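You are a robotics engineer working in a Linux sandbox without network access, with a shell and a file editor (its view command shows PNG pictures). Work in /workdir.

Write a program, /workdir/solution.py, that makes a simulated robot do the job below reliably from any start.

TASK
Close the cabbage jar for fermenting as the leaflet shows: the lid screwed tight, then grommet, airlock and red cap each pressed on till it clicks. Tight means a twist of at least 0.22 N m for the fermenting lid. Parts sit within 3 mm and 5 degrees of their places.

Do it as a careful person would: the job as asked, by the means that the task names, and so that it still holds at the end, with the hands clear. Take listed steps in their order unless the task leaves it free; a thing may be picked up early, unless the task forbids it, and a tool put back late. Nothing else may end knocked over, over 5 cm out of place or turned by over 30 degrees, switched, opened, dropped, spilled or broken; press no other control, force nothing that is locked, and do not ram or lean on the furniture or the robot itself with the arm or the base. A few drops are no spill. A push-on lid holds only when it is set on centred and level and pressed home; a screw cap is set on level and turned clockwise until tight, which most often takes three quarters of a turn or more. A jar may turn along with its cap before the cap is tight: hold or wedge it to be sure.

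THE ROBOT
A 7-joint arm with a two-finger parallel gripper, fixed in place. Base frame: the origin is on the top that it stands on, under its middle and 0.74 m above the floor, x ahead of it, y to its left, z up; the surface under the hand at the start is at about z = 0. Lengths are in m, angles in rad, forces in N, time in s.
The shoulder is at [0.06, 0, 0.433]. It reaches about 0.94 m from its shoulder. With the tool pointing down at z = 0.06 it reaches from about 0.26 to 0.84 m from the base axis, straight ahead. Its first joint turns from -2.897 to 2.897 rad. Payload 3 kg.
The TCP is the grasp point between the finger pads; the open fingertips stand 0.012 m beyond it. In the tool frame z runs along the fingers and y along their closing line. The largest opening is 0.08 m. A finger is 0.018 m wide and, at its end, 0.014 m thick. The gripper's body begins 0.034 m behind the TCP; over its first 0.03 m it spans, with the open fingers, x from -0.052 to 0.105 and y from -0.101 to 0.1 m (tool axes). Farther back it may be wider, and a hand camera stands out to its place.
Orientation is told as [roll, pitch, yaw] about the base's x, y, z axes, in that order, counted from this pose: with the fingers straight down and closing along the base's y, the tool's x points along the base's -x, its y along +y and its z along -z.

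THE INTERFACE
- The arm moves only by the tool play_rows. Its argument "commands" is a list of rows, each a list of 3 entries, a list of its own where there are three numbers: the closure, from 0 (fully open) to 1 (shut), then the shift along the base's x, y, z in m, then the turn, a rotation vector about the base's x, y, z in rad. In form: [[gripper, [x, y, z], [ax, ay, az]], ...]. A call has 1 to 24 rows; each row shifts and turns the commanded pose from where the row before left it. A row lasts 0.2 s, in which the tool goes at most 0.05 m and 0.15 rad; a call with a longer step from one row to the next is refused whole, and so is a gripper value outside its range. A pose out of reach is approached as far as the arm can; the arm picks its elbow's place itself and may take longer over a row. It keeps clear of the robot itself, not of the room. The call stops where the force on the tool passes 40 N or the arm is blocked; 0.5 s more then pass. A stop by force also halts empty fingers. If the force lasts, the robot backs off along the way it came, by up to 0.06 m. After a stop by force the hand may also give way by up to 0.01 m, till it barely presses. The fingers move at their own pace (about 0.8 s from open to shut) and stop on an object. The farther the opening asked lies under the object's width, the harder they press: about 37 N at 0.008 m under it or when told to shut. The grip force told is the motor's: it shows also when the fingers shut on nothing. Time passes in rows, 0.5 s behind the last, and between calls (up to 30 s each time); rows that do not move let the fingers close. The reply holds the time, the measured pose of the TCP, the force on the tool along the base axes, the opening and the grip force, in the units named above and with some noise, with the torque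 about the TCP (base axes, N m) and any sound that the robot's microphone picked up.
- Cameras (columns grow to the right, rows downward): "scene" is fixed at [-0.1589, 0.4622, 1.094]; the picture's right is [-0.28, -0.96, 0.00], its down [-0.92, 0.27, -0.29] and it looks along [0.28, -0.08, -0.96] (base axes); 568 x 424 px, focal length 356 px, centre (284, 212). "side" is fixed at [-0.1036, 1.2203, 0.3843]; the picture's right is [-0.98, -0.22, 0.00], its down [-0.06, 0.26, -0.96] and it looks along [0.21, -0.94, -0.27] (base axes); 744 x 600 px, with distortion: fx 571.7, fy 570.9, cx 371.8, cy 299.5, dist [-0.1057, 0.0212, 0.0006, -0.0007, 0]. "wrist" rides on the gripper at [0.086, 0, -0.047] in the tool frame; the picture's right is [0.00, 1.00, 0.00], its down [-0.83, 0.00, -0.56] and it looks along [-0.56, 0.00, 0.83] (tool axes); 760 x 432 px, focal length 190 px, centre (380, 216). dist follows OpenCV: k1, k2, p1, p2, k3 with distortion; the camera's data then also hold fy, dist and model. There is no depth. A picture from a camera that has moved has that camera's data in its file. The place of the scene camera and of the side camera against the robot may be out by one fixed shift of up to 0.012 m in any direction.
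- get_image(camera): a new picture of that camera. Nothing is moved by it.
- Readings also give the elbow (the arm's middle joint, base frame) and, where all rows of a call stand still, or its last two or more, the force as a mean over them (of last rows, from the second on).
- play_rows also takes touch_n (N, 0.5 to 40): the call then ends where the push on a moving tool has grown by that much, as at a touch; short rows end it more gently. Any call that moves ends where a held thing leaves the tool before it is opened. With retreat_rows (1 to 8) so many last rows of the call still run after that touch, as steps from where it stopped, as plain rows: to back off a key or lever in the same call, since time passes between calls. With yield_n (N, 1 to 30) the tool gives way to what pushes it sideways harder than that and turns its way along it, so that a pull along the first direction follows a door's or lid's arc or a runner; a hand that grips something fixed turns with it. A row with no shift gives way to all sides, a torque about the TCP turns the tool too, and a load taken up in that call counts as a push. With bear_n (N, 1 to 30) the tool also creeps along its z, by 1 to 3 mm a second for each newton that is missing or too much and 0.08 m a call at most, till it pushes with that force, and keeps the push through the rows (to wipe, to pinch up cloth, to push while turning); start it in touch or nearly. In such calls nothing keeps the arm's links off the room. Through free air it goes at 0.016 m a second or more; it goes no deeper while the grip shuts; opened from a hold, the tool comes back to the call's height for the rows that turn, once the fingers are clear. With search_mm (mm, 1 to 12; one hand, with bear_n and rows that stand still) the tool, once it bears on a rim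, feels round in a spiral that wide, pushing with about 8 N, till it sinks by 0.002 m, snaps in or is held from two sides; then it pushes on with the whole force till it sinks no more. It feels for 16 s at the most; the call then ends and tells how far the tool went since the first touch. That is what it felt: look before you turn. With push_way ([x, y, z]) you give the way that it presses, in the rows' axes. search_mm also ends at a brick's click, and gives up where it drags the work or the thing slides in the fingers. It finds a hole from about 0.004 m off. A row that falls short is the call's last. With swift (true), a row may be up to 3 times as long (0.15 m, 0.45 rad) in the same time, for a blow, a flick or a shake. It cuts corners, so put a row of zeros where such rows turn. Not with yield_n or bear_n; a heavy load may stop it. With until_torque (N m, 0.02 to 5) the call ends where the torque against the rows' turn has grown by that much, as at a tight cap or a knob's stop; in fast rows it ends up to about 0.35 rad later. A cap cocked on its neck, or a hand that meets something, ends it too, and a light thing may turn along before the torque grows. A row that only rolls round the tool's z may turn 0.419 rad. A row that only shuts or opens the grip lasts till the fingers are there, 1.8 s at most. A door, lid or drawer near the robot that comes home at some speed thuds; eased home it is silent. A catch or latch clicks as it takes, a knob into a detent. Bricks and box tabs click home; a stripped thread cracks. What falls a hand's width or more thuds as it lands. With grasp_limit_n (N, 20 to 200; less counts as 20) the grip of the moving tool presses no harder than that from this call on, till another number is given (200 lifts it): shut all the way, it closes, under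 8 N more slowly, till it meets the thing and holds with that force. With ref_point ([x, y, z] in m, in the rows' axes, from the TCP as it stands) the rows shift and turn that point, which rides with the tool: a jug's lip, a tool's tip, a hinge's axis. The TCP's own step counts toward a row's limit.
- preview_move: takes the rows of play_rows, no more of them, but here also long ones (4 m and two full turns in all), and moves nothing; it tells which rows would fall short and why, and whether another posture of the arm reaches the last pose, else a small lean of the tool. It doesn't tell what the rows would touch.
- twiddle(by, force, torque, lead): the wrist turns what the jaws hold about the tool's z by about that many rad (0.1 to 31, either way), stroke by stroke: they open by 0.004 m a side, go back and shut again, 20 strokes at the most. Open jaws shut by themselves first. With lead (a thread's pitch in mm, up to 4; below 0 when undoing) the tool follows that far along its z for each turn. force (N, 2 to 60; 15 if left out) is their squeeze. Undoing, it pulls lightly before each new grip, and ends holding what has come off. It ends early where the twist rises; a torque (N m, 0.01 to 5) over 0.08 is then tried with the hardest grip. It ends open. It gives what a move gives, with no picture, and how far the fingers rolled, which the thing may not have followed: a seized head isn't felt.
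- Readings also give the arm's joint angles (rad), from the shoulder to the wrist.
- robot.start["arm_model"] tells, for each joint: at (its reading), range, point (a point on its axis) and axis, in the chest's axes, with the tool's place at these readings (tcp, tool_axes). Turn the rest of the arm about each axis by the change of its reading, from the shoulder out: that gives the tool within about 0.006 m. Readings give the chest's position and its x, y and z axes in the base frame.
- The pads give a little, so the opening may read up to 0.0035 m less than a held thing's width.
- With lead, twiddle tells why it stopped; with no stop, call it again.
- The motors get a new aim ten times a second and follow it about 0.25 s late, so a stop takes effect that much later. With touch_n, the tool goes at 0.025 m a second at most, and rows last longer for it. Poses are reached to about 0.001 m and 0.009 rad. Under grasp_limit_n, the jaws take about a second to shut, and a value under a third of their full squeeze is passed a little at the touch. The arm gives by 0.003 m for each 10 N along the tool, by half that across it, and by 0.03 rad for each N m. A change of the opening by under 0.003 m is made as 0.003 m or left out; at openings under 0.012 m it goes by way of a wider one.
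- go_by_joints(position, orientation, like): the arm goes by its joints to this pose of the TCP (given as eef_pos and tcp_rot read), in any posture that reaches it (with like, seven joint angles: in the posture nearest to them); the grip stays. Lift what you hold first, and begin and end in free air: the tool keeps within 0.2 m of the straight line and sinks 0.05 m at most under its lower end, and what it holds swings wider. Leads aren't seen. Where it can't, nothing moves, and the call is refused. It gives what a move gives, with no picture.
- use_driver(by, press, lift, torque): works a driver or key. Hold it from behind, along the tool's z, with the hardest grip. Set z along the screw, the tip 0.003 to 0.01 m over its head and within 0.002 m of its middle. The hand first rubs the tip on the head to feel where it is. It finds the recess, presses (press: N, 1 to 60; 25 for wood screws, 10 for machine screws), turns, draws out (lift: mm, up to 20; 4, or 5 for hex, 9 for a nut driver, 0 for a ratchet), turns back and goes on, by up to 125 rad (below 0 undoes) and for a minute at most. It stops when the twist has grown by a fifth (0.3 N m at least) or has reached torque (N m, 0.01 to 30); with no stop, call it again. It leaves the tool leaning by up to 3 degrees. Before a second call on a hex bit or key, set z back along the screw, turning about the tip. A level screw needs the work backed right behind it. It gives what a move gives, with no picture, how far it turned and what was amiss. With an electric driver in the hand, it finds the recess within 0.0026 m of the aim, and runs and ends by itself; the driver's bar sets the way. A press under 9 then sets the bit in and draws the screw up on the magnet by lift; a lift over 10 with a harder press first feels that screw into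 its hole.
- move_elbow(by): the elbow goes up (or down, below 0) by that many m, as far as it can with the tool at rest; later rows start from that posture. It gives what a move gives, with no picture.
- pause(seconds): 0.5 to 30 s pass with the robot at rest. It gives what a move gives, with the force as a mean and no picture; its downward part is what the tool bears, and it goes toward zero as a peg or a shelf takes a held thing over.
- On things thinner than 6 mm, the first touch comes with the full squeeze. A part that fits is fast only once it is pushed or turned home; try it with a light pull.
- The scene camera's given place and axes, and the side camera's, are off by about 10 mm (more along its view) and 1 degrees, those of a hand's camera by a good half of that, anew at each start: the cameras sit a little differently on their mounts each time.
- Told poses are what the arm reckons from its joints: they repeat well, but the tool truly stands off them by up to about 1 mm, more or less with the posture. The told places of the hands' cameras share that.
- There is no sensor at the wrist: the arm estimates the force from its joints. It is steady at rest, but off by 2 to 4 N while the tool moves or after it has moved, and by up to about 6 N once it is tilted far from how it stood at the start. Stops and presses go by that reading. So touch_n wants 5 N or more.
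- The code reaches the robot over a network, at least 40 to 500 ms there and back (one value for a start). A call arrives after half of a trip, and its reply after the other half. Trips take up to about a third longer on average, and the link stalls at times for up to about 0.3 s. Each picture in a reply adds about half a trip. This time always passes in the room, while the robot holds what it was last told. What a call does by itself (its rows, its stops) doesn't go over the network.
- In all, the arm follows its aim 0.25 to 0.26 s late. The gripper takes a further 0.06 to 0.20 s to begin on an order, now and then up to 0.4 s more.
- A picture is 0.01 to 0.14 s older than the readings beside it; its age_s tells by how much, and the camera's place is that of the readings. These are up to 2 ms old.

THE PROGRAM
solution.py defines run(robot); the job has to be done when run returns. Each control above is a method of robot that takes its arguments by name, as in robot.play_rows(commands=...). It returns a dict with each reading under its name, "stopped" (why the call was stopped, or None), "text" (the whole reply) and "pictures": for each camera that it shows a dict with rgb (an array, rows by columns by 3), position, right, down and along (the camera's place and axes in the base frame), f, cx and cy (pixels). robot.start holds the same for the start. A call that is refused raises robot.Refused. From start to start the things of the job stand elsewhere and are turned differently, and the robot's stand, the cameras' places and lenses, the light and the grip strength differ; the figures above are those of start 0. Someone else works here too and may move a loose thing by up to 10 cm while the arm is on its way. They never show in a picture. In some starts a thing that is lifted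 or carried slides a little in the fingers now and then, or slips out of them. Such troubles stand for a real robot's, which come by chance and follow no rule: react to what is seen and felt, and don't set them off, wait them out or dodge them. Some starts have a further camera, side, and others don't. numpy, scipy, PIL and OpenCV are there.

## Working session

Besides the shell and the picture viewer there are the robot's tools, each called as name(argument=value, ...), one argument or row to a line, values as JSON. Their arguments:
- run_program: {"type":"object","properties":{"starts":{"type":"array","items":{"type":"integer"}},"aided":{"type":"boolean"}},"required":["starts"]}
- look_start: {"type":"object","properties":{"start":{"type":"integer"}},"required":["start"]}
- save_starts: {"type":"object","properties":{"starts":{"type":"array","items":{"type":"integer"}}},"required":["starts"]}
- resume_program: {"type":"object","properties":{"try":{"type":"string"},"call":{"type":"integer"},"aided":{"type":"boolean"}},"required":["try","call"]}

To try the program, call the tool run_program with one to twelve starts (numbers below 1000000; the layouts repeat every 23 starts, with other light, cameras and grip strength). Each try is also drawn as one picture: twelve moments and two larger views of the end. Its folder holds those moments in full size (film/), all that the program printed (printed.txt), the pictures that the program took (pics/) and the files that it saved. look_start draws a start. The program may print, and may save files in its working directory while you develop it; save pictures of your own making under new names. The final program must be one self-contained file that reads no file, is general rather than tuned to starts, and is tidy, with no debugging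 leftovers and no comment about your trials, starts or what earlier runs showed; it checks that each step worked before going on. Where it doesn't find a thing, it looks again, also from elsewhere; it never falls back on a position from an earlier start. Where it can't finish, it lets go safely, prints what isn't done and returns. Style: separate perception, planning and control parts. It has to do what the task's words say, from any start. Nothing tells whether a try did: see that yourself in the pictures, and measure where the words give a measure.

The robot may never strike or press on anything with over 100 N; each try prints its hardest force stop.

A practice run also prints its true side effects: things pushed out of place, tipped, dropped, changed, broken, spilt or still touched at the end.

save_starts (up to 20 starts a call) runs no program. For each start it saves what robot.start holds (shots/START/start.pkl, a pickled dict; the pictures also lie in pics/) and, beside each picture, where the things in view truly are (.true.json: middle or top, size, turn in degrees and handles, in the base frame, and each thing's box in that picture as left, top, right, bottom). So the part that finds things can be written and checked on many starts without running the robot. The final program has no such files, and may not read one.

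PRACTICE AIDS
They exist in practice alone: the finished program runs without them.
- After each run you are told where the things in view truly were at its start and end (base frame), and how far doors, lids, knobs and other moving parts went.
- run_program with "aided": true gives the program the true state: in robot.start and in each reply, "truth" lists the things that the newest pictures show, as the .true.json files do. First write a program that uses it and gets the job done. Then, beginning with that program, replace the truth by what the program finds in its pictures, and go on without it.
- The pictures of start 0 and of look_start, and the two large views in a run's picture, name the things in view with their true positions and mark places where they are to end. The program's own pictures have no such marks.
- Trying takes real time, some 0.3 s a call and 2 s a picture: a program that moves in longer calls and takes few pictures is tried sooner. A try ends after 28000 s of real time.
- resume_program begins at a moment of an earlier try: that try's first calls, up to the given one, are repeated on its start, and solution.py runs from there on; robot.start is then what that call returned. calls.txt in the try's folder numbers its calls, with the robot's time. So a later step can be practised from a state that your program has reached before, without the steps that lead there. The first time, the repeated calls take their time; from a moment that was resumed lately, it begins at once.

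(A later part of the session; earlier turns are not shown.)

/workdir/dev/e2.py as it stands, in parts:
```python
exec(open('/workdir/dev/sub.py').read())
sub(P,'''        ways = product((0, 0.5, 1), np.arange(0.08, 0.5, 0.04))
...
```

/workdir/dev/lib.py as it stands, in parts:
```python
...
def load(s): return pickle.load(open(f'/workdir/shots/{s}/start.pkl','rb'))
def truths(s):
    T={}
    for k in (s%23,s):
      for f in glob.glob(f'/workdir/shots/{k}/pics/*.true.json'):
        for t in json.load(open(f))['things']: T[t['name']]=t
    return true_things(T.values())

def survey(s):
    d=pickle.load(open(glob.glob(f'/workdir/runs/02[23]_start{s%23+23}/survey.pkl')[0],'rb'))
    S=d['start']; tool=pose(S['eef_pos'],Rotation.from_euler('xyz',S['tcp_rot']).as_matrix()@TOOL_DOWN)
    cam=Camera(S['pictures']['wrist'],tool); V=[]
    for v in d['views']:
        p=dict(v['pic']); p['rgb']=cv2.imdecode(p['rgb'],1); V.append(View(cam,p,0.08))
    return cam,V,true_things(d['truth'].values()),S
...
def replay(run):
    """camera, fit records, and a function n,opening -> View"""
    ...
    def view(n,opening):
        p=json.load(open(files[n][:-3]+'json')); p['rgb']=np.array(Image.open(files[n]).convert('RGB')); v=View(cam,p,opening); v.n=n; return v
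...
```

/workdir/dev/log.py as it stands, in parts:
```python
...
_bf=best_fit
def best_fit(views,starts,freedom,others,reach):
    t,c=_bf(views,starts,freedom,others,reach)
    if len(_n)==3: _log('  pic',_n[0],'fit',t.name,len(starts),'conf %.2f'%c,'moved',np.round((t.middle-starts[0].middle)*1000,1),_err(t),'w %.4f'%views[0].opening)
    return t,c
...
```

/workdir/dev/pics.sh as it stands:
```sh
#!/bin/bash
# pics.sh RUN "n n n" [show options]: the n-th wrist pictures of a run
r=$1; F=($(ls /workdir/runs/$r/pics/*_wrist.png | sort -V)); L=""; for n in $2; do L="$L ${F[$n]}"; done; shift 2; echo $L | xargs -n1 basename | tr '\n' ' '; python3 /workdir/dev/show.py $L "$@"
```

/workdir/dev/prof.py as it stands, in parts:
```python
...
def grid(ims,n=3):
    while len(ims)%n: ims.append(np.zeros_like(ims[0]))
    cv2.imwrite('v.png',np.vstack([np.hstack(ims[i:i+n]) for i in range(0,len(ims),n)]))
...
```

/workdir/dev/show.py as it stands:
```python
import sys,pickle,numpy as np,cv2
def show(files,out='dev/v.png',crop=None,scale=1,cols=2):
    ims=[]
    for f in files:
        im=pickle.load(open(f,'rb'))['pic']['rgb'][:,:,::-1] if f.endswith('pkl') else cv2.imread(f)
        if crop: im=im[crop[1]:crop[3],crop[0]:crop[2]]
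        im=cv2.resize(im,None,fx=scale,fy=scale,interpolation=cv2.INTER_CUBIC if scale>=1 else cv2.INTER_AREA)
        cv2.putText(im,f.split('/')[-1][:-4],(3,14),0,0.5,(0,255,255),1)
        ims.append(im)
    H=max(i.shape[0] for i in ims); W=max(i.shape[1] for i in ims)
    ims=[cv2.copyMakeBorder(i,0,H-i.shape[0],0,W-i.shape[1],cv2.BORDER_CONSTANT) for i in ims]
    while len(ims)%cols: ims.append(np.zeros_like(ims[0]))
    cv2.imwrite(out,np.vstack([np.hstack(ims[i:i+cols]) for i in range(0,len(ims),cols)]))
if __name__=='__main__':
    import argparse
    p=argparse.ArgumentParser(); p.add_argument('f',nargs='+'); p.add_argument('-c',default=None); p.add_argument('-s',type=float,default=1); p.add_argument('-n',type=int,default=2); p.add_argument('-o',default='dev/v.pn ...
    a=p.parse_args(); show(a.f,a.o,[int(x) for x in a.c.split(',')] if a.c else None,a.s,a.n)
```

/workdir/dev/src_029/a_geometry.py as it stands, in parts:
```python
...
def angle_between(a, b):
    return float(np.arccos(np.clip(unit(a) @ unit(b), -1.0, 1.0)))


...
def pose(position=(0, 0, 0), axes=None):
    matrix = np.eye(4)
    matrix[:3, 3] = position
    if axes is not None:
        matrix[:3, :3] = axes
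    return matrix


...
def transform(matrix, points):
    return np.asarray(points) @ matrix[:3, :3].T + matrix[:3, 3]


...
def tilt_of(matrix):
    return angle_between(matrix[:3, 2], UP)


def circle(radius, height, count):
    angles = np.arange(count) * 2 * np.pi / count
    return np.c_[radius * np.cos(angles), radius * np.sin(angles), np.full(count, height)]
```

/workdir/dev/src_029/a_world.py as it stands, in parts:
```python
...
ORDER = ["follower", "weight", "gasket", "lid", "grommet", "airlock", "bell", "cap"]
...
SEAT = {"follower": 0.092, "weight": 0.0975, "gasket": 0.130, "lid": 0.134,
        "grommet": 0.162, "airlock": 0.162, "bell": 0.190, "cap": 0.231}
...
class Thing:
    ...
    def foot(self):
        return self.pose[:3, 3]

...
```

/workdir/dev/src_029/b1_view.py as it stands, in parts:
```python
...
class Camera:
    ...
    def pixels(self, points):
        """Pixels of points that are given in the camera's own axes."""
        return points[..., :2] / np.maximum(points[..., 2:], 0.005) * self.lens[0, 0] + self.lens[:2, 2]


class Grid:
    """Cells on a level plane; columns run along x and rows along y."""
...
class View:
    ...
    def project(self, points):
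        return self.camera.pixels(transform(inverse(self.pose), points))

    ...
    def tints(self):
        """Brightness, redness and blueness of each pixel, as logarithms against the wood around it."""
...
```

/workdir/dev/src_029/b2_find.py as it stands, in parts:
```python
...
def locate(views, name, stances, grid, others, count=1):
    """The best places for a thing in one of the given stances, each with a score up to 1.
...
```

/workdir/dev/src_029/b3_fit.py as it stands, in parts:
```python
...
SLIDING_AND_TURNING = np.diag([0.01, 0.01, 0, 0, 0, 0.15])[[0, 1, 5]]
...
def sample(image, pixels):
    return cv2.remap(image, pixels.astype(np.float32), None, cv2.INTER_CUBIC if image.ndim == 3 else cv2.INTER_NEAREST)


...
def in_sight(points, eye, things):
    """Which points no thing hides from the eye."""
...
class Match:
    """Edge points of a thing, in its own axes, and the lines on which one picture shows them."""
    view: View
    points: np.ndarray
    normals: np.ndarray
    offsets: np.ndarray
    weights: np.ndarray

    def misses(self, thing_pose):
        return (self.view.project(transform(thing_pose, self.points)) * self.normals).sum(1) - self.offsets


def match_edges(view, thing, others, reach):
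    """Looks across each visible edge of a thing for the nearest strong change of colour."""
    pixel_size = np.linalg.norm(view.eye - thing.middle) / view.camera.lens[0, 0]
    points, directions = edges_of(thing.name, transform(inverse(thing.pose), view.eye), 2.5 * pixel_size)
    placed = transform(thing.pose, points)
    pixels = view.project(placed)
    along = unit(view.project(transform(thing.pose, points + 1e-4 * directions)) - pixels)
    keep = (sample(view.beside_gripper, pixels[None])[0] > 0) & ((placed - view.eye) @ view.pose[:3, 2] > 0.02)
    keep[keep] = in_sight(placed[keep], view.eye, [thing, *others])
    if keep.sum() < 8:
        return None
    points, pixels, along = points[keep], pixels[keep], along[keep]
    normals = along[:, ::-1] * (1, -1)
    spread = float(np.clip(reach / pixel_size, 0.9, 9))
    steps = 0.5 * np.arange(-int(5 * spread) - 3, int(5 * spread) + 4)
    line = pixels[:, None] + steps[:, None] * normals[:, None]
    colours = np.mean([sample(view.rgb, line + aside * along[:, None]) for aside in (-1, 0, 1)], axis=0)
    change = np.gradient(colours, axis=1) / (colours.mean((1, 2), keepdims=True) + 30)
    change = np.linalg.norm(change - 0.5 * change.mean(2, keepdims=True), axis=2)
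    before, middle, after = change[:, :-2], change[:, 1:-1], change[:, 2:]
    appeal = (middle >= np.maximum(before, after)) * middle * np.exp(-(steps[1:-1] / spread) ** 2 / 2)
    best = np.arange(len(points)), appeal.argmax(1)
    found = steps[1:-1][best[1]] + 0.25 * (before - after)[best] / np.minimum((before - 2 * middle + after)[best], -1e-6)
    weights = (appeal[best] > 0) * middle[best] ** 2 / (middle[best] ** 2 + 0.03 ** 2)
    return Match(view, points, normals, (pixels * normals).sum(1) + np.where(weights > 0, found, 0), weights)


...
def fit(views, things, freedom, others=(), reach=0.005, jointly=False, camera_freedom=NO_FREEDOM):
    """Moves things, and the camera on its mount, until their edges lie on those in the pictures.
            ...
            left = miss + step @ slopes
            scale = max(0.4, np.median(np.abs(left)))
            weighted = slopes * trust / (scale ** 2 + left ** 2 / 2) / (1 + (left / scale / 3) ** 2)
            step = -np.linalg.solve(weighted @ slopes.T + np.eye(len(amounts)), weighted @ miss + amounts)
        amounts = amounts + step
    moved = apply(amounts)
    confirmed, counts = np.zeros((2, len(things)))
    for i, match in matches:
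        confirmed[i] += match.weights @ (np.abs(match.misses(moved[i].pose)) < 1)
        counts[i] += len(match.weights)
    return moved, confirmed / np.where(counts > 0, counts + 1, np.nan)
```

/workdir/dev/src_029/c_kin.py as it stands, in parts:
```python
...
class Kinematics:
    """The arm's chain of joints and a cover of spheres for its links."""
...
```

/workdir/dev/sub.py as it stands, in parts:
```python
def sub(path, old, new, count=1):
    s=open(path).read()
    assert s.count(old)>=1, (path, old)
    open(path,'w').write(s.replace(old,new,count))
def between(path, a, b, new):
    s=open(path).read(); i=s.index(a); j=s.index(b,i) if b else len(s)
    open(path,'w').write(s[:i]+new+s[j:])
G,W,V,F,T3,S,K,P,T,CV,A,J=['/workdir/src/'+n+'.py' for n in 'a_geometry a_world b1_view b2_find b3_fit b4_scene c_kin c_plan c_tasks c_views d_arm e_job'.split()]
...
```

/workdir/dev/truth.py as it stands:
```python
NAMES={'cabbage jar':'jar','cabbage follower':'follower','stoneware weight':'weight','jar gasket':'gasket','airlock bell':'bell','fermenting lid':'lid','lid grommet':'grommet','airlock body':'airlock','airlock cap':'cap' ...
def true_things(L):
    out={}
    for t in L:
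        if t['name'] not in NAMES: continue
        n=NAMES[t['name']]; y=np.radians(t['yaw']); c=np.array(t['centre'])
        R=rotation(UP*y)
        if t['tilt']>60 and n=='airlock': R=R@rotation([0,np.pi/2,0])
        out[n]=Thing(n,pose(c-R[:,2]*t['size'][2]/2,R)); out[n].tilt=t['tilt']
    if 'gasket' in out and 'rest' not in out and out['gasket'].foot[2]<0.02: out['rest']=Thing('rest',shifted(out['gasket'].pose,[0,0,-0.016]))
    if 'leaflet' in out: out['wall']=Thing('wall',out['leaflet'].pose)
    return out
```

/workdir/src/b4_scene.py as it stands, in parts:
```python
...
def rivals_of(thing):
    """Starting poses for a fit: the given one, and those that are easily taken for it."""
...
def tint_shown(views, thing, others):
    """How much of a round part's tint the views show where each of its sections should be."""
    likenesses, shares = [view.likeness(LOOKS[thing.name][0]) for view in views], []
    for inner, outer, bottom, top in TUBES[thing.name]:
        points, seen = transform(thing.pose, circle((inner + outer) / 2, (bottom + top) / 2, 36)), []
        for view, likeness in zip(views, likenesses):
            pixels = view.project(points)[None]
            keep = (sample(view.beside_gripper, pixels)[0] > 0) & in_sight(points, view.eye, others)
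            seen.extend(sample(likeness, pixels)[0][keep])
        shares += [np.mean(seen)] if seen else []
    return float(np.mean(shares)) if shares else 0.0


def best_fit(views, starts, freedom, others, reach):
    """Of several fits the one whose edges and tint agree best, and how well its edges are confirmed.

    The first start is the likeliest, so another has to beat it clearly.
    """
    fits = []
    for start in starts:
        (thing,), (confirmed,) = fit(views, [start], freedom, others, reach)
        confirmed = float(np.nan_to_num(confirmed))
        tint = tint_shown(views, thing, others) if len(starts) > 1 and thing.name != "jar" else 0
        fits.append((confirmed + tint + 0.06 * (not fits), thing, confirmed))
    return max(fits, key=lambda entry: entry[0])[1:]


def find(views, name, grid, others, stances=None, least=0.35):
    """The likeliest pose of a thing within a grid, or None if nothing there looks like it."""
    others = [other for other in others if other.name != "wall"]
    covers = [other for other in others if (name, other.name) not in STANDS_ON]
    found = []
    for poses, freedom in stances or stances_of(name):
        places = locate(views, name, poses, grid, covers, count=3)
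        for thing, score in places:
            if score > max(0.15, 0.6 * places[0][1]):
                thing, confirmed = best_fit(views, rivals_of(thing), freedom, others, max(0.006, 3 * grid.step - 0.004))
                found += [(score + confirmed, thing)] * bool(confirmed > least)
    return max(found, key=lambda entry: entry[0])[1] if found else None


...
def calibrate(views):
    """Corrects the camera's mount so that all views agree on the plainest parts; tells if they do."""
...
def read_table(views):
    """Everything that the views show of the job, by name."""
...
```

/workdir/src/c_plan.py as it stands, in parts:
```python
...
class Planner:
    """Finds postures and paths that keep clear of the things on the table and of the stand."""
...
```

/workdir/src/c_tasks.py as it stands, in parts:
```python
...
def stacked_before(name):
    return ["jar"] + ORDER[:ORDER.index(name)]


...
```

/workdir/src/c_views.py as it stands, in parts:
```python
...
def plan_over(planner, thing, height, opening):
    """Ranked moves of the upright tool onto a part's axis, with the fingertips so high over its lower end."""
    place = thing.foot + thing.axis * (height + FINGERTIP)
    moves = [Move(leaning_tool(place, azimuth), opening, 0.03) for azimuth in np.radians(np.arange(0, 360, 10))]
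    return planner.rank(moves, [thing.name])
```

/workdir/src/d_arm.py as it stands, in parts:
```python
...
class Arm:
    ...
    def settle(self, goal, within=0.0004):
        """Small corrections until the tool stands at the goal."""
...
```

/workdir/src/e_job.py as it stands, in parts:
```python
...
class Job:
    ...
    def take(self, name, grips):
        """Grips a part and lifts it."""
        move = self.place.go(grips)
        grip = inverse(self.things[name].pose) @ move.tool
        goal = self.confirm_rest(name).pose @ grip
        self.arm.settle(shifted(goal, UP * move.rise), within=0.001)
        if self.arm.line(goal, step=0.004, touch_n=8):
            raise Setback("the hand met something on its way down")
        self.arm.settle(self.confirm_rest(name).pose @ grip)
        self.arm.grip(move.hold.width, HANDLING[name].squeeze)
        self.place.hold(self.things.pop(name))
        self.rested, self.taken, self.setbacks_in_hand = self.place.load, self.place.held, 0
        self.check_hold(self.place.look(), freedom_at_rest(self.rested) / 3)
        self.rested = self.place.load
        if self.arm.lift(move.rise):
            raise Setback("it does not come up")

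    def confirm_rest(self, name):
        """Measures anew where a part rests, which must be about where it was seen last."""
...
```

```bash
cd /workdir; cat dev/lib.py dev/ov.py dev/sub.py; ls runs | tail -30; ls runs/048_start16
```

```text
import pickle,time,json,glob,sys
for f in sorted(glob.glob('/workdir/src/*.py')): exec(compile(open(f).read(),f,'exec'))
exec(open('/workdir/dev/truth.py').read())
def load(s): return pickle.load(open(f'/workdir/shots/{s}/start.pkl','rb'))
def truths(s):
    T={}
    for k in (s%23,s):
      for f in glob.glob(f'/workdir/shots/{k}/pics/*.true.json'):
        for t in json.load(open(f))['things']: T[t['name']]=t
    return true_things(T.values())

def survey(s):
    d=pickle.load(open(glob.glob(f'/workdir/runs/02[23]_start{s%23+23}/survey.pkl')[0],'rb'))
    S=d['start']; tool=pose(S['eef_pos'],Rotation.from_euler('xyz',S['tcp_rot']).as_matrix()@TOOL_DOWN)
    cam=Camera(S['pictures']['wrist'],tool); V=[]
    for v in d['views']:
        p=dict(v['pic']); p['rgb']=cv2.imdecode(p['rgb'],1); V.append(View(cam,p,0.08))
    return cam,V,true_things(d['truth'].values()),S
def overlay(view,things,half=None,scale=4,centre=None):
    c=view.project(centre if centre is not None else things[0].middle); half=half or 40
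    M=np.array([[scale,0,-scale*(c[0]-half)],[0,scale,-scale*(c[1]-half)]])
    im=np.clip(cv2.warpAffine(view.rgb,M,(2*half*scale,)*2,flags=cv2.INTER_CUBIC),0,255).astype(np.uint8)[:,:,::-1].copy()
    for t in things:
        m=match_edges(view,t,[o for o in things if o is not t],0.0004)
        if m is None: continue
        for p,r,w in zip(view.project(transform(t.pose,m.points)),m.misses(t.pose),m.weights):
            cv2.circle(im,tuple((M@[*p,1]*8).round().astype(int)),9,(0,255,255) if abs(r)<1 and w>.3 else (255,0,255),-1,cv2.LINE_AA,3)
    return im
def tile(ims,cols,out='/workdir/dev/v.png'):
    H=max(i.shape[0] for i in ims); W=max(i.shape[1] for i in ims)
    ims=[cv2.copyMakeBorder(i,0,H-i.shape[0],0,W-i.shape[1],cv2.BORDER_CONSTANT) for i in ims]
    while len(ims)%cols: ims.append(np.zeros_like(ims[0]))
    cv2.imwrite(out,np.vstack([np.hstack(ims[i:i+cols]) for i in range(0,len(ims),cols)]))
def closeups(s):
    d=pickle.load(open(f'/workdir/runs/024_start{s}/survey.pkl','rb'))
    S=d['start']; tool=pose(S['eef_pos'],Rotation.from_euler('xyz',S['tcp_rot']).as_matrix()@TOOL_DOWN)
    cam=Camera(S['pictures']['wrist'],tool); V={}
    for v in d['views']:
        p=dict(v['pic']); p['rgb']=cv2.imdecode(p['rgb'],1); V.setdefault(v['tag'],[]).append(View(cam,p,0.08))
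    W=true_things(d['truth'].values()); N=['lid','follower','cap','bell']
    fit(V['far'],[W[n] for n in N],SLIDING,[W['jar']],0.012,camera_freedom=MOUNT_FREEDOM)
    fit(V['far']+V['lid']+V['follower']+V['cap'],[W[n] for n in N],SLIDING,[W['jar']],0.003,camera_freedom=MOUNT_FREEDOM)
    return cam,V,W

def replay(run):
    """camera, fit records, and a function n,opening -> View"""
    from PIL import Image
    lens,tm,corr,rec=pickle.load(open(f'/workdir/runs/{run}/fits.pkl','rb'))
    cam=Camera.__new__(Camera); cam.lens,cam.told_mount,cam.correction=lens,tm,corr
    files=sorted(glob.glob(f'/workdir/runs/{run}/pics/*_wrist.png'),key=lambda f:int(f.split('/')[-1].split('_')[0]))
    def view(n,opening):
        p=json.load(open(files[n][:-3]+'json')); p['rgb']=np.array(Image.open(files[n]).convert('RGB')); v=View(cam,p,opening); v.n=n; return v
    return cam,rec,view
def th(l): return [Thing(n,p) for n,p in l]
# ov.py RUN NAME pic pic ... : overlay of the last fit of NAME in those pictures
exec(open('/workdir/dev/lib.py').read())
cam,rec,view=replay(sys.argv[1]); name=sys.argv[2]; ims=[]
import os
half=int(os.environ.get('HALF',60)); sc=int(os.environ.get('SC',4))
for n in map(int,sys.argv[3:]):
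    rs=[r for r in rec if r['things'][0][0]==name and n in [v[0] for v in r['views']]]
    r=max(rs,key=lambda r:np.nan_to_num(r['conf'][0])); v=view(*[v for v in r['views'] if v[0]==n][0])
    ims.append(overlay(v,[Thing(name,r['out'][0])],half,sc))
tile(ims,3)
def sub(path, old, new, count=1):
    s=open(path).read()
    assert s.count(old)>=1, (path, old)
    open(path,'w').write(s.replace(old,new,count))
def between(path, a, b, new):
    s=open(path).read(); i=s.index(a); j=s.index(b,i) if b else len(s)
    open(path,'w').write(s[:i]+new+s[j:])
G,W,V,F,T3,S,K,P,T,CV,A,J=['/workdir/src/'+n+'.py' for n in 'a_geometry a_world b1_view b2_find b3_fit b4_scene c_kin c_plan c_tasks c_views d_arm e_job'.split()]
L='/workdir/dev/log.py'
030_start6
031_start7
032_start7
033_start7
034_start7
035_start7
036_start7
037_start8
038_start8
039_start8
040_start8
041_start8
042_start8
043_start10
044_start10
045_start6
046_start11
046_start12
046_start13
047_start0
048_start14
048_start15
048_start16
048_start17
048_start18
048_start19
048_start20
048_start22
049_start20
050_start20
calls.txt
film
film.png
fits.pkl
pics
printed.txt
solution.py
state.pkl
```

```bash
cd /workdir; cat > /tmp/e1.py <<'EOF'
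exec(open('/workdir/dev/sub.py').read())
sub(J,'''        self.arm.settle(self.confirm_rest(name).pose @ grip)
''','''        self.arm.settle(goal)
''')
sub(T3,'''    weights: np.ndarray

    def misses''','''    weights: np.ndarray
    tolerances: np.ndarray

    def misses''')
sub(T3,'''    return Match(view, points, normals, (pixels * normals).sum(1) + np.where(weights > 0, found, 0), weights)''',
'''    offsets = (pixels * normals).sum(1) + np.where(weights > 0, found, 0)
    tolerances = np.maximum(0.0005 * view.camera.lens[0, 0] / depths[keep], 1)
    return Match(view, points, normals, offsets, weights, tolerances)''')
sub(T3,'''    keep = (sample(view.beside_gripper, pixels[None])[0] > 0) & ((placed - view.eye) @ view.pose[:3, 2] > 0.02)
''','''    depths = (placed - view.eye) @ view.pose[:3, 2]
    keep = (sample(view.beside_gripper, pixels[None])[0] > 0) & (depths > 0.02)
''')
sub(T3,'''(np.abs(match.misses(moved[i].pose)) < 1)''','''(np.abs(match.misses(moved[i].pose)) < match.tolerances)''')
sub(S,'''        shares += [np.mean(seen)] if seen else []
    return float(np.mean(shares)) if shares else 0.0''','''        shares.append(np.mean(seen) if seen else 0.5)
    return float(np.mean(shares))''')
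EOF
python3 /tmp/e1.py; cat runs/048_start16/printed.txt | cut -c1-200 | head -60; dev/pics.sh 048_start16 "39 40 41" -n 2
```

```text
survey 11 pics [-6.1  3.   6.1] [-0.01 -0.52 -0.57] []
take follower t 43.9 [ 0.3709 -0.1971  0.3398]
  pic 12 fit follower 1 conf 0.64 moved [0.4 0.4 0. ] err [-0.2 -0.6 -0.5] tilt 0/0 w 0.0271
  pic 13 fit follower 1 conf 0.51 moved [ 0. -0.  0.] err [-0.2 -0.7 -0.5] tilt 0/0 w 0.0271
  pic 14 fit follower 1 conf 0.61 moved [ 0.4 -1.4  0. ] err [ 0.2 -0.1 -0.5] tilt 0/0 w 0.0152
set_down t 88.9 [0.2642 0.0482 0.111 ]
  pic 15 fit follower 1 conf 0.64 moved [ 0.1 -0.4 -0.2] err [-0.1 -1.3 -1.1] tilt 0/0 w 0.0152
let_go t 102.3 [ 0.5635 -0.1803  0.0406]
find_again follower t 106.9 [ 0.5632 -0.1803  0.1087]
  find follower (array([ 0.56 , -0.181,  0.022]), 'err [ 0.  -0.6 -0.5] tilt 0/0')
take follower t 121.4 [ 0.5599 -0.1808  0.2198]
  pic 19 fit follower 1 conf 0.65 moved [-0.1  0.1  0. ] err [-0.1 -0.5 -0.5] tilt 0/0 w 0.0352
  pic 20 fit follower 1 conf 0.55 moved [0.5 0.1 0. ] err [ 0.4 -0.4 -0.5] tilt 0/0 w 0.0352
  pic 21 fit follower 1 conf 0.69 moved [-0.4 -0.8  0. ] err [ 0.1 -1.1 -0.5] tilt 0/0 w 0.0152
set_on_jar follower t 140.3 [ 0.5615 -0.1809  0.1085]
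  pic 22 fit follower 1 conf 0.64 moved [ 0.1 -0.1 -0.5] err [-0.4 -1.1 -1.1] tilt 0/0 w 0.0152
  pic 22 stack jar conf [0.4] moved [ 0.3 -0.   0. ] err [-0.2 -0.9  0. ] tilt 0/0
  pic 23 fit follower 1 conf 0.67 moved [-0.2 -0.3  0.1] err [-0.5 -1.2 -0.3] tilt 0/0 w 0.0152
  pic 23 stack jar conf [0.44] moved [-0.1 -0.   0. ] err [-0.3 -0.9  0. ] tilt 0/0
   stop t 159.1 [0.3437, -0.1961, 0.1301] [0.8, -1.5, 0.6] stopped in row 6: the force on the tool changed by as much as was aske
let_go t 159.1 [ 0.3437 -0.1961  0.1301]
inspect follower t 164.2 [ 0.3433 -0.1962  0.2102]
  pic 25 fit follower 1 conf 0.61 moved [-0.4 -0.1  0. ] err [-0.7 -1.1 -0.5] tilt 0/0 w 0.0796
press_home follower t 173.3 [ 0.3421 -0.1957  0.2099]
take weight t 173.3 [ 0.3421 -0.1957  0.2099]
  pic 26 fit weight 1 conf 0.50 moved [ 0.1 -0.1  0. ] err [-0.4 -0.1  0. ] tilt 0/0 w 0.0515
  pic 27 fit weight 1 conf 0.27 moved [-0.2  0.1  0. ] err [-0.5 -0.1  0. ] tilt 0/0 w 0.0515
weight: it is not where it was
recover weight t 187.5 [0.2053 0.2029 0.0316]
find_again weight t 191.5 [0.2046 0.2026 0.0816]
  find weight (array([0.203, 0.201, 0.014]), 'err [-0.5 -0.3  0. ] tilt 0/0')
take weight t 210.1 [0.2953 0.2912 0.2198]
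  pic 31 fit weight 1 conf 0.50 moved [0.1 0.2 0. ] err [-0.4 -0.2  0. ] tilt 0/0 w 0.0515
  pic 32 fit weight 1 conf 0.32 moved [ 0.1 -0.1  0. ] err [-0.3 -0.3  0. ] tilt 0/0 w 0.0515
  pic 33 fit weight 1 conf 0.35 moved [ 0.1 -0.3  0. ] err [-0.2 -0.5  0. ] tilt 0/0 w 0.0393
  pic 33 fit weight 8 conf 0.35 moved [ 0.1 -0.3  0. ] err [-0.2 -0.5  0. ] tilt 0/0 w 0.0393
set_down t 231.7 [0.2048 0.2022 0.1018]
  pic 34 fit weight 1 conf 0.48 moved [-0.  -0.2 -0.1] err [-0.6 -0.5 -0.7] tilt 4/0 w 0.0393
  pic 34 fit weight 8 conf 0.65 moved [ 0.4 -0.2  0.9] err [-0.1 -0.6  0.3] tilt 0/0 w 0.0393
   stop t 247.7 [0.5631, -0.1798, 0.0314] [-0.2, -1.4, -1.4] stopped in row 10: the force on the tool changed by as much as was ask
let_go t 247.7 [ 0.5631 -0.1798  0.0314]
find_again weight t 252.3 [ 0.5623 -0.1801  0.1013]
  find weight (array([ 0.561, -0.18 ,  0.014]), 'err [-0.2 -1.1  0. ] tilt 0/0')
take weight t 273.3 [ 0.5609 -0.1799  0.2204]
  pic 38 fit weight 1 conf 0.02 moved [-1.4 -1.5  0. ] err [-89.6  35.3   0. ] tilt 0/0 w 0.0600
weight: it is not where it was
recover weight t 277.5 [ 0.5607 -0.1802  0.0993]
find_again weight t 281.5 [ 0.561  -0.1803  0.1491]
  find weight None
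  find weight None
weight: it is not in sight
recover weight t 316.9 [0.0728 0.4138 0.4197]
find_again weight t 320.4 [0.0724 0.4137 0.4704]
  find weight None
  find weight None
weight: it is not in sight
recover weight t 349.1 [ 0.0726 -0.4136  0.4199]
find_again weight t 352.4 [ 0.073  -0.4133  0.4703]
  find weight None
  find weight None
214_wrist.png 218_wrist.png 223_wrist.png 
```

View /workdir/dev/v.png

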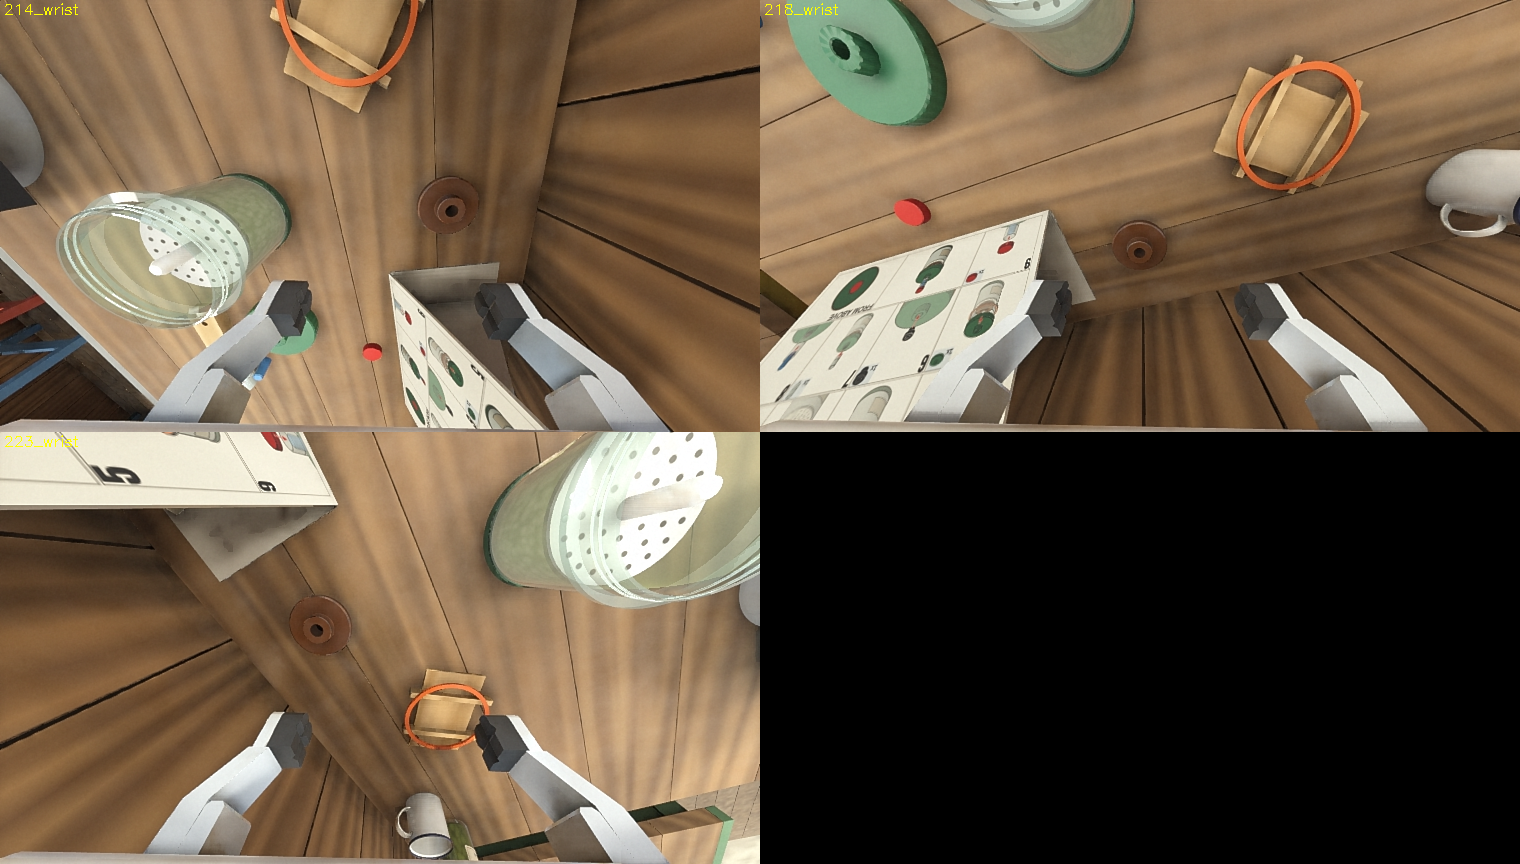

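```bash
cd /workdir; cat > /tmp/wt.py <<'EOF'
exec(open('/workdir/dev/lib.py').read())
def meas(V,t,others):
    out=[]
    for v in V:
        pts=transform(t.pose,circle(0.032,0.013,36)); px=v.project(pts)[None]
        keep=(sample(v.beside_gripper,px)[0]>0)&in_sight(pts,v.eye,others)&((pts-v.eye)@v.pose[:3,2]>0.02)
        if keep.sum()>20 and (v.eye-t.foot)[2]/np.linalg.norm(v.eye-t.foot)>0.6: out.append(np.median(sample(v.tints.astype(np.float32),px)[0][keep],0))
    return np.array(out)
for s in range(23):
    cam,V,W,S=survey(s); calibrate(V)
    m=meas(V,W['weight'],[t for n,t in W.items() if n not in('weight','wall')])
    print(s,len(m),np.round(np.median(m,0),2),np.round(m.std(0),2))
cam,rec,view=replay('048_start16'); V=[view(n,0.08) for n in (39,40,41)]
print(meas(V,Thing('weight',pose([0.649,-0.217,0])),[]).round(2))
EOF
python3 /tmp/wt.py
```

```text
0 6 [-0.07  0.03  0.06] [0.04 0.01 0.01]
1 3 [-0.1   0.02  0.12] [0.04 0.01 0.  ]
2 8 [-0.14  0.07  0.05] [0.04 0.03 0.03]
3 6 [-0.09  0.03  0.11] [0.02 0.01 0.01]
4 7 [-0.07  0.02  0.07] [0.04 0.01 0.02]
5 7 [-0.07  0.01  0.13] [0.03 0.02 0.02]
6 6 [-0.06  0.02  0.1 ] [0.04 0.02 0.02]
7 4 [-0.13  0.05  0.07] [0.09 0.05 0.06]
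8 7 [-0.09  0.04  0.1 ] [0.07 0.02 0.03]
9 7 [-0.11  0.04  0.08] [0.02 0.01 0.01]
10 6 [-0.06  0.01  0.08] [0.03 0.01 0.01]
11 2 [-0.13  0.05  0.11] [0.03 0.01 0.01]
12 3 [-0.15  0.03  0.12] [0.02 0.   0.  ]
13 8 [-0.1   0.03  0.1 ] [0.05 0.02 0.02]
14 9 [-0.06  0.02  0.08] [0.04 0.01 0.02]
15 5 [-0.1   0.04  0.1 ] [0.05 0.02 0.02]
16 5 [-0.12  0.03  0.07] [0.09 0.03 0.02]
17 7 [-0.04 -0.01  0.11] [0.04 0.02 0.03]
18 8 [-0.09  0.04  0.05] [0.06 0.02 0.02]
19 8 [-0.08  0.02  0.09] [0.07 0.03 0.02]
20 4 [-0.17  0.04  0.1 ] [0.1  0.05 0.05]
21 5 [-0.09  0.03  0.11] [0.07 0.01 0.02]
22 5 [-0.08  0.01  0.1 ] [0.03 0.01 0.  ]
[[-0.34  0.12  0.01]
 [-0.51  0.18 -0.06]
 [-0.37  0.16 -0.04]]
```

```bash
cd /workdir; cat > /tmp/e2.py <<'EOF'
exec(open('/workdir/dev/sub.py').read())
between(V,'    def likeness(self, tint):','    def from_above','''    def likeness(self, tints):
        """How much of each pixel, from 0 to 1, could be a thing with one of these tints."""
        scale = np.array([0.25, 0.07, 0.05], np.float32)
        seen, likeness = self.tints / scale, np.zeros(self.shape, np.float32)
        for wanted in np.array(tints, np.float32) / scale:
            strength = np.linalg.norm(wanted)
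            share = np.clip(seen @ wanted / strength ** 2, 0, 1.5)
            astray = np.linalg.norm(seen - share[..., None] * wanted, axis=-1) / (1 + 0.25 * share * strength)
            likeness = np.maximum(likeness, np.minimum(share / 0.8, 1) * np.exp(-astray ** 2 / 2))
        return likeness

''')
between(F,'# How a thing looks','STANDS_ON','''# How a thing looks: its tints against the wood, and the heights of its own at which they show best.
LOOKS = {
    "leaflet": ([(0.50, -0.18, 0.17)], (-0.02, 0.02, 0.09, 0.17, 0.245, 0.285)),
    "jar": ([(0.47, -0.21, -0.05)], (0.090,)),
    "lid": ([(-0.05, -0.56, 0.00)], (0.020,)),
    "follower": ([(0.63, -0.19, 0.21)], (0.004,)),
    "cap": ([(-0.12, 0.73, 0.17)], (0.010,)),
    "bell": ([(0.10, -0.56, 0.46)], (0.015, 0.032)),
    "gasket": ([(0.02, 0.28, -0.15)], (0.003,)),
    "rest": ([(0.34, -0.04, -0.04)], (0.003, 0.014)),
    "block": ([(0.34, -0.03, -0.06)], (0.022,)),
    "weight": ([(-0.14, 0.03, 0.09), (-0.36, 0.14, -0.02)], (0.012,)),
    "airlock": ([(0.55, -0.23, 0.23)], (0.030, 0.060)),
    "grommet": ([(-0.90, -0.17, 0.20)], (0.015,)),
}
''')
EOF
python3 /tmp/e2.py; cat > /tmp/all.py <<'EOF'
exec(open('/workdir/dev/lib.py').read())
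for s in map(int,sys.argv[1:]):
    cam,V,W,S=survey(s); t0=time.time(); ok=calibrate(V); T=read_table(V)
    bad=[f'{n}:{np.linalg.norm(T[n].middle-W[n].middle)*1000:.1f}' if n in T else n+':MISSING' for n in LOOKS if n in W and (n not in T or np.linalg.norm(T[n].middle-W[n].middle)>0.002)]
    flip=[n for n in ('airlock','bell') if n in T and n in W and angle_between(T[n].axis,W[n].axis)>0.3]
    print(s,ok,bad,flip,'%.0fs'%(time.time()-t0),flush=True)
EOF
(python3 /tmp/all.py $(seq 0 11) > /tmp/a1.txt &  python3 /tmp/all.py $(seq 12 22) > /tmp/a2.txt; wait); cat /tmp/a1.txt /tmp/a2.txt
cat > /tmp/w2.py <<'EOF'
exec(open('/workdir/dev/lib.py').read())
cam,rec,view=replay('048_start16'); V=[view(n,0.08) for n in (39,40,41)]
corr,th_=pickle.load(open('/workdir/runs/048_start16/state.pkl','rb')); th_={k:Thing(k,p) for k,p in th_.items() if k not in('weight','follower')}
t=find(V,'weight',Grid((0.56,-0.18),0.17,0.002),th_.values()); print(t and t.foot)
print([(p.foot.round(3),round(s,2)) for p,s in locate(V,'weight',[pose()],Grid((0.56,-0.18),0.17,0.002),[t for t in th_.values() if t.name!='wall'],3)])
EOF
python3 /tmp/w2.py
```

```text
0 True ['leaflet:2.6'] [] 20s
1 True ['leaflet:3.5', 'rest:2.2'] [] 20s
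2 True ['airlock:18.9'] ['airlock'] 20s
3 True ['leaflet:2.8'] [] 19s
4 True [] [] 20s
5 True ['leaflet:3.8'] ['airlock'] 19s
6 True ['leaflet:5.4', 'jar:2.2', 'lid:2.5', 'gasket:2.2', 'rest:2.8'] [] 20s
7 True [] [] 23s
8 True ['leaflet:3.1'] [] 20s
9 True ['leaflet:3.9'] [] 22s
10 True ['weight:2.7'] [] 20s
11 True ['leaflet:3.4', 'weight:2.4'] [] 20s
12 True ['leaflet:2.5'] [] 19s
13 True ['leaflet:3.9', 'gasket:2.4', 'rest:3.7', 'block:2.1', 'airlock:2.1', 'grommet:2.0'] [] 20s
14 True ['leaflet:2.8', 'rest:2.9'] [] 19s
15 True ['leaflet:2.1'] [] 20s
16 True ['leaflet:2.1'] ['airlock'] 21s
17 True ['rest:2.2', 'weight:2.7'] ['airlock'] 21s
18 True ['leaflet:2.1'] [] 21s
19 True [] ['airlock'] 20s
20 True [] [] 22s
21 True ['leaflet:2.5', 'gasket:2.0', 'rest:2.5'] [] 21s
22 True ['leaflet:3.9', 'jar:2.3', 'gasket:2.1', 'rest:2.5'] [] 19s
[ 0.64890988 -0.21803815  0.        ]
[(array([ 0.646, -0.218,  0.   ]), 0.52), (array([ 0.626, -0.176,  0.   ]), 0.14), (array([ 0.618, -0.254,  0.   ]), 0.12)]
```

```bash
cd /workdir; cat dev/truth.py; cat > /tmp/w3.py <<'EOF'
exec(open('/workdir/dev/lib.py').read())
for s in map(int,sys.argv[1:]):
    cam,V,W,S=survey(s); calibrate(V)
    a=W['airlock']
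    if tilt_of(a.pose)<1: continue
    others=[t for n,t in W.items() if n not in('airlock','wall')]
    t=find(V,'airlock',Grid(a.foot,0.1,0.004),others)
    o=[]
    for st in rivals_of(t):
        (f,),(c,)=fit(V,[st],SLIDING_AND_TURNING,others,0.008)
        o.append('%.0fmm c%.2f t%.2f'%(np.linalg.norm(f.middle-a.middle)*1000,c,tint_shown(V,f,others)))
    print(s,o,flush=True)
EOF
(python3 /tmp/w3.py $(seq 0 11) > /tmp/a1.txt &  python3 /tmp/w3.py $(seq 12 22) > /tmp/a2.txt; wait); cat /tmp/a1.txt /tmp/a2.txt
```

```text
NAMES={'cabbage jar':'jar','cabbage follower':'follower','stoneware weight':'weight','jar gasket':'gasket','airlock bell':'bell','fermenting lid':'lid','lid grommet':'grommet','airlock body':'airlock','airlock cap':'cap','sauerkraut leaflet':'leaflet','airlock block':'block','gasket rest':'rest'}
def true_things(L):
    out={}
    for t in L:
        if t['name'] not in NAMES: continue
        n=NAMES[t['name']]; y=np.radians(t['yaw']); c=np.array(t['centre'])
        R=rotation(UP*y)
        if t['tilt']>60 and n=='airlock': R=R@rotation([0,np.pi/2,0])
        out[n]=Thing(n,pose(c-R[:,2]*t['size'][2]/2,R)); out[n].tilt=t['tilt']
    if 'gasket' in out and 'rest' not in out and out['gasket'].foot[2]<0.02: out['rest']=Thing('rest',shifted(out['gasket'].pose,[0,0,-0.016]))
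    if 'leaflet' in out: out['wall']=Thing('wall',out['leaflet'].pose)
    return out
0 ['1mm c0.80 t0.92', '18mm c0.58 t0.54']
1 ['1mm c0.71 t0.97', '19mm c0.60 t0.75']
2 ['19mm c0.72 t0.98', '2mm c0.74 t0.98']
3 ['1mm c0.78 t0.98', '19mm c0.63 t0.67']
4 ['1mm c0.82 t0.97', '19mm c0.60 t0.62']
5 ['1mm c0.76 t0.93', '18mm c0.63 t0.81']
6 ['2mm c0.78 t0.99', '20mm c0.63 t0.58']
7 ['1mm c0.73 t0.97', '18mm c0.50 t0.90']
8 ['1mm c0.78 t0.95', '18mm c0.57 t0.65']
10 ['1mm c0.75 t0.98', '18mm c0.70 t0.88']
11 ['1mm c0.75 t0.98', '18mm c0.62 t0.82']
12 ['1mm c0.76 t0.98', '19mm c0.63 t0.65']
13 ['2mm c0.79 t0.98', '19mm c0.56 t0.65']
14 ['1mm c0.60 t0.96', '18mm c0.52 t0.82']
15 ['1mm c0.73 t0.99', '19mm c0.57 t0.64']
16 ['2mm c0.78 t0.98', '19mm c0.73 t0.98']
17 ['1mm c0.74 t0.99', '18mm c0.61 t0.64']
18 ['1mm c0.70 t0.99', '19mm c0.58 t0.79']
19 ['1mm c0.76 t0.98', '18mm c0.58 t0.59']
20 ['0mm c0.64 t0.88', '18mm c0.55 t0.73']
21 ['1mm c0.83 t0.93', '19mm c0.71 t0.68']
22 ['1mm c0.61 t0.99', '17mm c0.48 t0.65']
```

```bash
cd /workdir; cat > /tmp/e3.py <<'EOF'
exec(open('/workdir/dev/sub.py').read())
sub(S,'''def best_fit(views, starts, freedom, others, reach):
    """Of several fits the one whose edges and tint agree best, and how well its edges are confirmed.

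    The first start is the likeliest, so another has to beat it clearly.
''','''def best_fit(views, starts, freedom, others, reach, favour=0.06):
    """Of several fits the one whose edges and tint agree best, and how well its edges are confirmed.

    The first start is the likeliest, so another has to beat it by the favour.
''')
sub(S,'0.06 * (not fits)','favour * (not fits)')
sub(S,'''                thing, confirmed = best_fit(views, rivals_of(thing), freedom, others, max(0.006, 3 * grid.step - 0.004))
''','''                thing, confirmed = best_fit(views, rivals_of(thing), freedom, others, reach, favour=0)
''')
sub(S,'''    found = []
    for poses, freedom''','''    found, reach = [], max(0.006, 3 * grid.step - 0.004)
    for poses, freedom''')
sub(L,'''def best_fit(views,starts,freedom,others,reach):
    t,c=_bf(views,starts,freedom,others,reach)''','''def best_fit(views,starts,freedom,others,reach,**k):
    t,c=_bf(views,starts,freedom,others,reach,**k)''')
EOF
python3 /tmp/e3.py; grep -n -A12 "screw_lid" runs/048_start18/printed.txt | cut -c1-200 | head -30
cat > /tmp/p18.py <<'EOF'
exec(open('/workdir/dev/lib.py').read())
np.set_printoptions(precision=2,suppress=True,linewidth=200)
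for s in range(23):
    S=load(s); W=truths(s); k=Kinematics(S); j=W['jar'].foot
    for n in ORDER: W.pop(n,None)
    o=[]
    for name,h,op in(('lid',0.025,0.058),('grommet',0.0178,0.012),('airlock',0.078,0.022),('cap',0.012,0)):
        T=dict(W); T.update({n:Thing(n,pose([*j[:2],SEAT[n]])) for n in stacked_before(name)[1:]+[name]})
        p=Planner(k,T); m=plan_over(p,T[name],h,op)
        o.append((name,len(m),round(m[0].cost,2) if m else None))
    print(s,j[:2],np.hypot(*(j[:2]-[0.06,0])).round(3),o)
print(k.low,k.high)
EOF
python3 /tmp/p18.py
```

```text
58:screw_lid t 324.4 [ 0.4042 -0.1022  0.2372]
59-lid: the arm finds no way there
60-recover lid t 324.4 [ 0.4042 -0.1022  0.2372]
61-find_jar_again lid t 330.1 [ 0.4039 -0.1022  0.2861]
62-  pic 41 stack jar conf [0.43] moved [-0.1  1.2  0. ] err [-0.5  1.5  0. ] tilt 0/0
63-  pic 41 fit lid 1 conf 0.53 moved [ 0.3 -1.1 -0.5] err [-0.1  0.4 -0.9] tilt 0/0 w 0.0798
64-  pic 41 fit lid 9 conf 0.54 moved [-0.  0. -0.] err [-0.2  0.4 -0.9] tilt 0/0 w 0.0798
65:screw_lid t 341.0 [ 0.4044 -0.103   0.2369]
66-lid: the arm finds no way there
67-recover lid t 341.0 [ 0.4044 -0.103   0.2369]
68-find_jar_again lid t 346.9 [ 0.4036 -0.1026  0.2868]
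69-  pic 43 stack jar conf [0.39] moved [-2.5  0.1  0. ] err [-2.8  0.5  0. ] tilt 0/0
70-  pic 43 fit lid 1 conf 0.54 moved [ 2.3  0.  -0.4] err [-0.5  0.5 -0.8] tilt 0/0 w 0.0798
71-  pic 43 fit lid 9 conf 0.54 moved [-0.  0. -0.] err [-0.5  0.5 -0.8] tilt 0/0 w 0.0798
72:screw_lid t 357.9 [ 0.4037 -0.1028  0.2372]
73-lid: the arm finds no way there
74-recover lid t 357.9 [ 0.4037 -0.1028  0.2372]
75-find_jar_again lid t 363.9 [ 0.4036 -0.1025  0.2865]
76-  pic 45 stack jar conf [0.47] moved [0.3 0.5 0. ] err [-0.2  0.9  0. ] tilt 0/0
77-  pic 45 fit lid 1 conf 0.52 moved [-0.2 -0.6 -0.3] err [-0.4  0.3 -0.7] tilt 0/0 w 0.0798
78-  pic 45 fit lid 9 conf 0.51 moved [-0.  0. -0.] err [-0.4  0.3 -0.7] tilt 0/0 w 0.0798
79:screw_lid t 374.9 [ 0.4039 -0.1025  0.2369]
80-lid: the arm finds no way there
81-recover lid t 374.9 [ 0.4039 -0.1025  0.2369]
82-find_jar_again lid t 380.7 [ 0.4035 -0.1025  0.287 ]
83-  pic 47 stack jar conf [0.52] moved [0.4 0.9 0. ] err [0.  1.2 0. ] tilt 0/0
84-  pic 47 fit lid 1 conf 0.55 moved [-0.4 -0.8 -0.4] err [-0.3  0.4 -0.8] tilt 0/0 w 0.0798
85:screw_lid t 391.6 [ 0.4041 -0.103   0.2374]
86-lid: the arm finds no way there
87-recover lid t 391.6 [ 0.4041 -0.103   0.2374]
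0 [0.3 0.4] 0.468 [('lid', 34, np.float64(0.0)), ('grommet', 33, np.float64(0.01)), ('airlock', 32, np.float64(0.0)), ('cap', 32, np.float64(1.33))]
1 [0.38 0.25] 0.412 [('lid', 33, np.float64(0.0)), ('grommet', 32, np.float64(0.01)), ('airlock', 32, np.float64(0.0)), ('cap', 32, np.float64(1.33))]
2 [ 0.42 -0.09] 0.367 [('lid', 33, np.float64(0.05)), ('grommet', 33, np.float64(0.07)), ('airlock', 33, np.float64(0.05)), ('cap', 33, np.float64(1.39))]
3 [0.68 0.12] 0.632 [('lid', 34, np.float64(0.0)), ('grommet', 34, np.float64(0.01)), ('airlock', 34, np.float64(0.0)), ('cap', 34, np.float64(1.33))]
4 [0.42 0.14] 0.391 [('lid', 33, np.float64(0.0)), ('grommet', 32, np.float64(0.01)), ('airlock', 32, np.float64(0.0)), ('cap', 32, np.float64(1.33))]
5 [0.62 0.17] 0.585 [('lid', 35, np.float64(0.0)), ('grommet', 34, np.float64(0.01)), ('airlock', 33, np.float64(0.0)), ('cap', 33, np.float64(1.33))]
6 [0.43 0.54] 0.657 [('lid', 35, np.float64(0.0)), ('grommet', 35, np.float64(0.01)), ('airlock', 33, np.float64(0.0)), ('cap', 33, np.float64(1.33))]
7 [0.42 0.15] 0.395 [('lid', 33, np.float64(0.0)), ('grommet', 32, np.float64(0.01)), ('airlock', 32, np.float64(0.0)), ('cap', 32, np.float64(1.33))]
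8 [0.31 0.21] 0.329 [('lid', 32, np.float64(0.82)), ('grommet', 32, np.float64(0.86)), ('airlock', 34, np.float64(0.82)), ('cap', 34, np.float64(2.14))]
9 [ 0.45 -0.14] 0.414 [('lid', 34, np.float64(0.0)), ('grommet', 32, np.float64(0.01)), ('airlock', 32, np.float64(0.0)), ('cap', 32, np.float64(1.33))]
10 [ 0.4  -0.14] 0.37 [('lid', 32, np.float64(0.03)), ('grommet', 32, np.float64(0.05)), ('airlock', 33, np.float64(0.03)), ('cap', 33, np.float64(1.36))]
11 [0.74 0.05] 0.681 [('lid', 35, np.float64(0.0)), ('grommet', 35, np.float64(0.01)), ('airlock', 33, np.float64(0.0)), ('cap', 33, np.float64(1.33))]
12 [0.69 0.12] 0.64 [('lid', 34, np.float64(0.0)), ('grommet', 34, np.float64(0.01)), ('airlock', 34, np.float64(0.0)), ('cap', 34, np.float64(1.33))]
13 [ 0.51 -0.01] 0.449 [('lid', 34, np.float64(0.0)), ('grommet', 33, np.float64(0.01)), ('airlock', 32, np.float64(0.0)), ('cap', 32, np.float64(1.33))]
14 [ 0.53 -0.04] 0.47 [('lid', 33, np.float64(0.0)), ('grommet', 33, np.float64(0.01)), ('airlock', 33, np.float64(0.0)), ('cap', 33, np.float64(1.33))]
15 [0.41 0.23] 0.418 [('lid', 33, np.float64(0.0)), ('grommet', 33, np.float64(0.01)), ('airlock', 33, np.float64(0.0)), ('cap', 33, np.float64(1.33))]
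16 [ 0.34 -0.2 ] 0.344 [('lid', 32, np.float64(0.42)), ('grommet', 33, np.float64(0.45)), ('airlock', 33, np.float64(0.41)), ('cap', 33, np.float64(1.74))]
17 [ 0.43 -0.36] 0.516 [('lid', 35, np.float64(0.0)), ('grommet', 33, np.float64(0.01)), ('airlock', 33, np.float64(0.0)), ('cap', 33, np.float64(1.33))]
18 [ 0.35 -0.09] 0.307 [('lid', 0, None), ('grommet', 0, None), ('airlock', 0, None), ('cap', 0, None)]
19 [0.32 0.31] 0.405 [('lid', 33, np.float64(0.0)), ('grommet', 32, np.float64(0.01)), ('airlock', 32, np.float64(0.0)), ('cap', 32, np.float64(1.33))]
20 [0.38 0.09] 0.335 [('lid', 31, np.float64(0.63)), ('grommet', 33, np.float64(0.67)), ('airlock', 33, np.float64(0.63)), ('cap', 33, np.float64(1.95))]
21 [0.12 0.42] 0.428 [('lid', 33, np.float64(0.0)), ('grommet', 32, np.float64(0.01)), ('airlock', 32, np.float64(0.0)), ('cap', 32, np.float64(1.33))]
22 [0.32 0.41] 0.485 [('lid', 34, np.float64(0.0)), ('grommet', 33, np.float64(0.01)), ('airlock', 32, np.float64(0.0)), ('cap', 32, np.float64(1.33))]
[-2.86 -1.73 -2.86  0.1  -2.86 -0.58 -3.65] [2.86 1.73 2.86 3.04 2.86 3.12 2.08]
```

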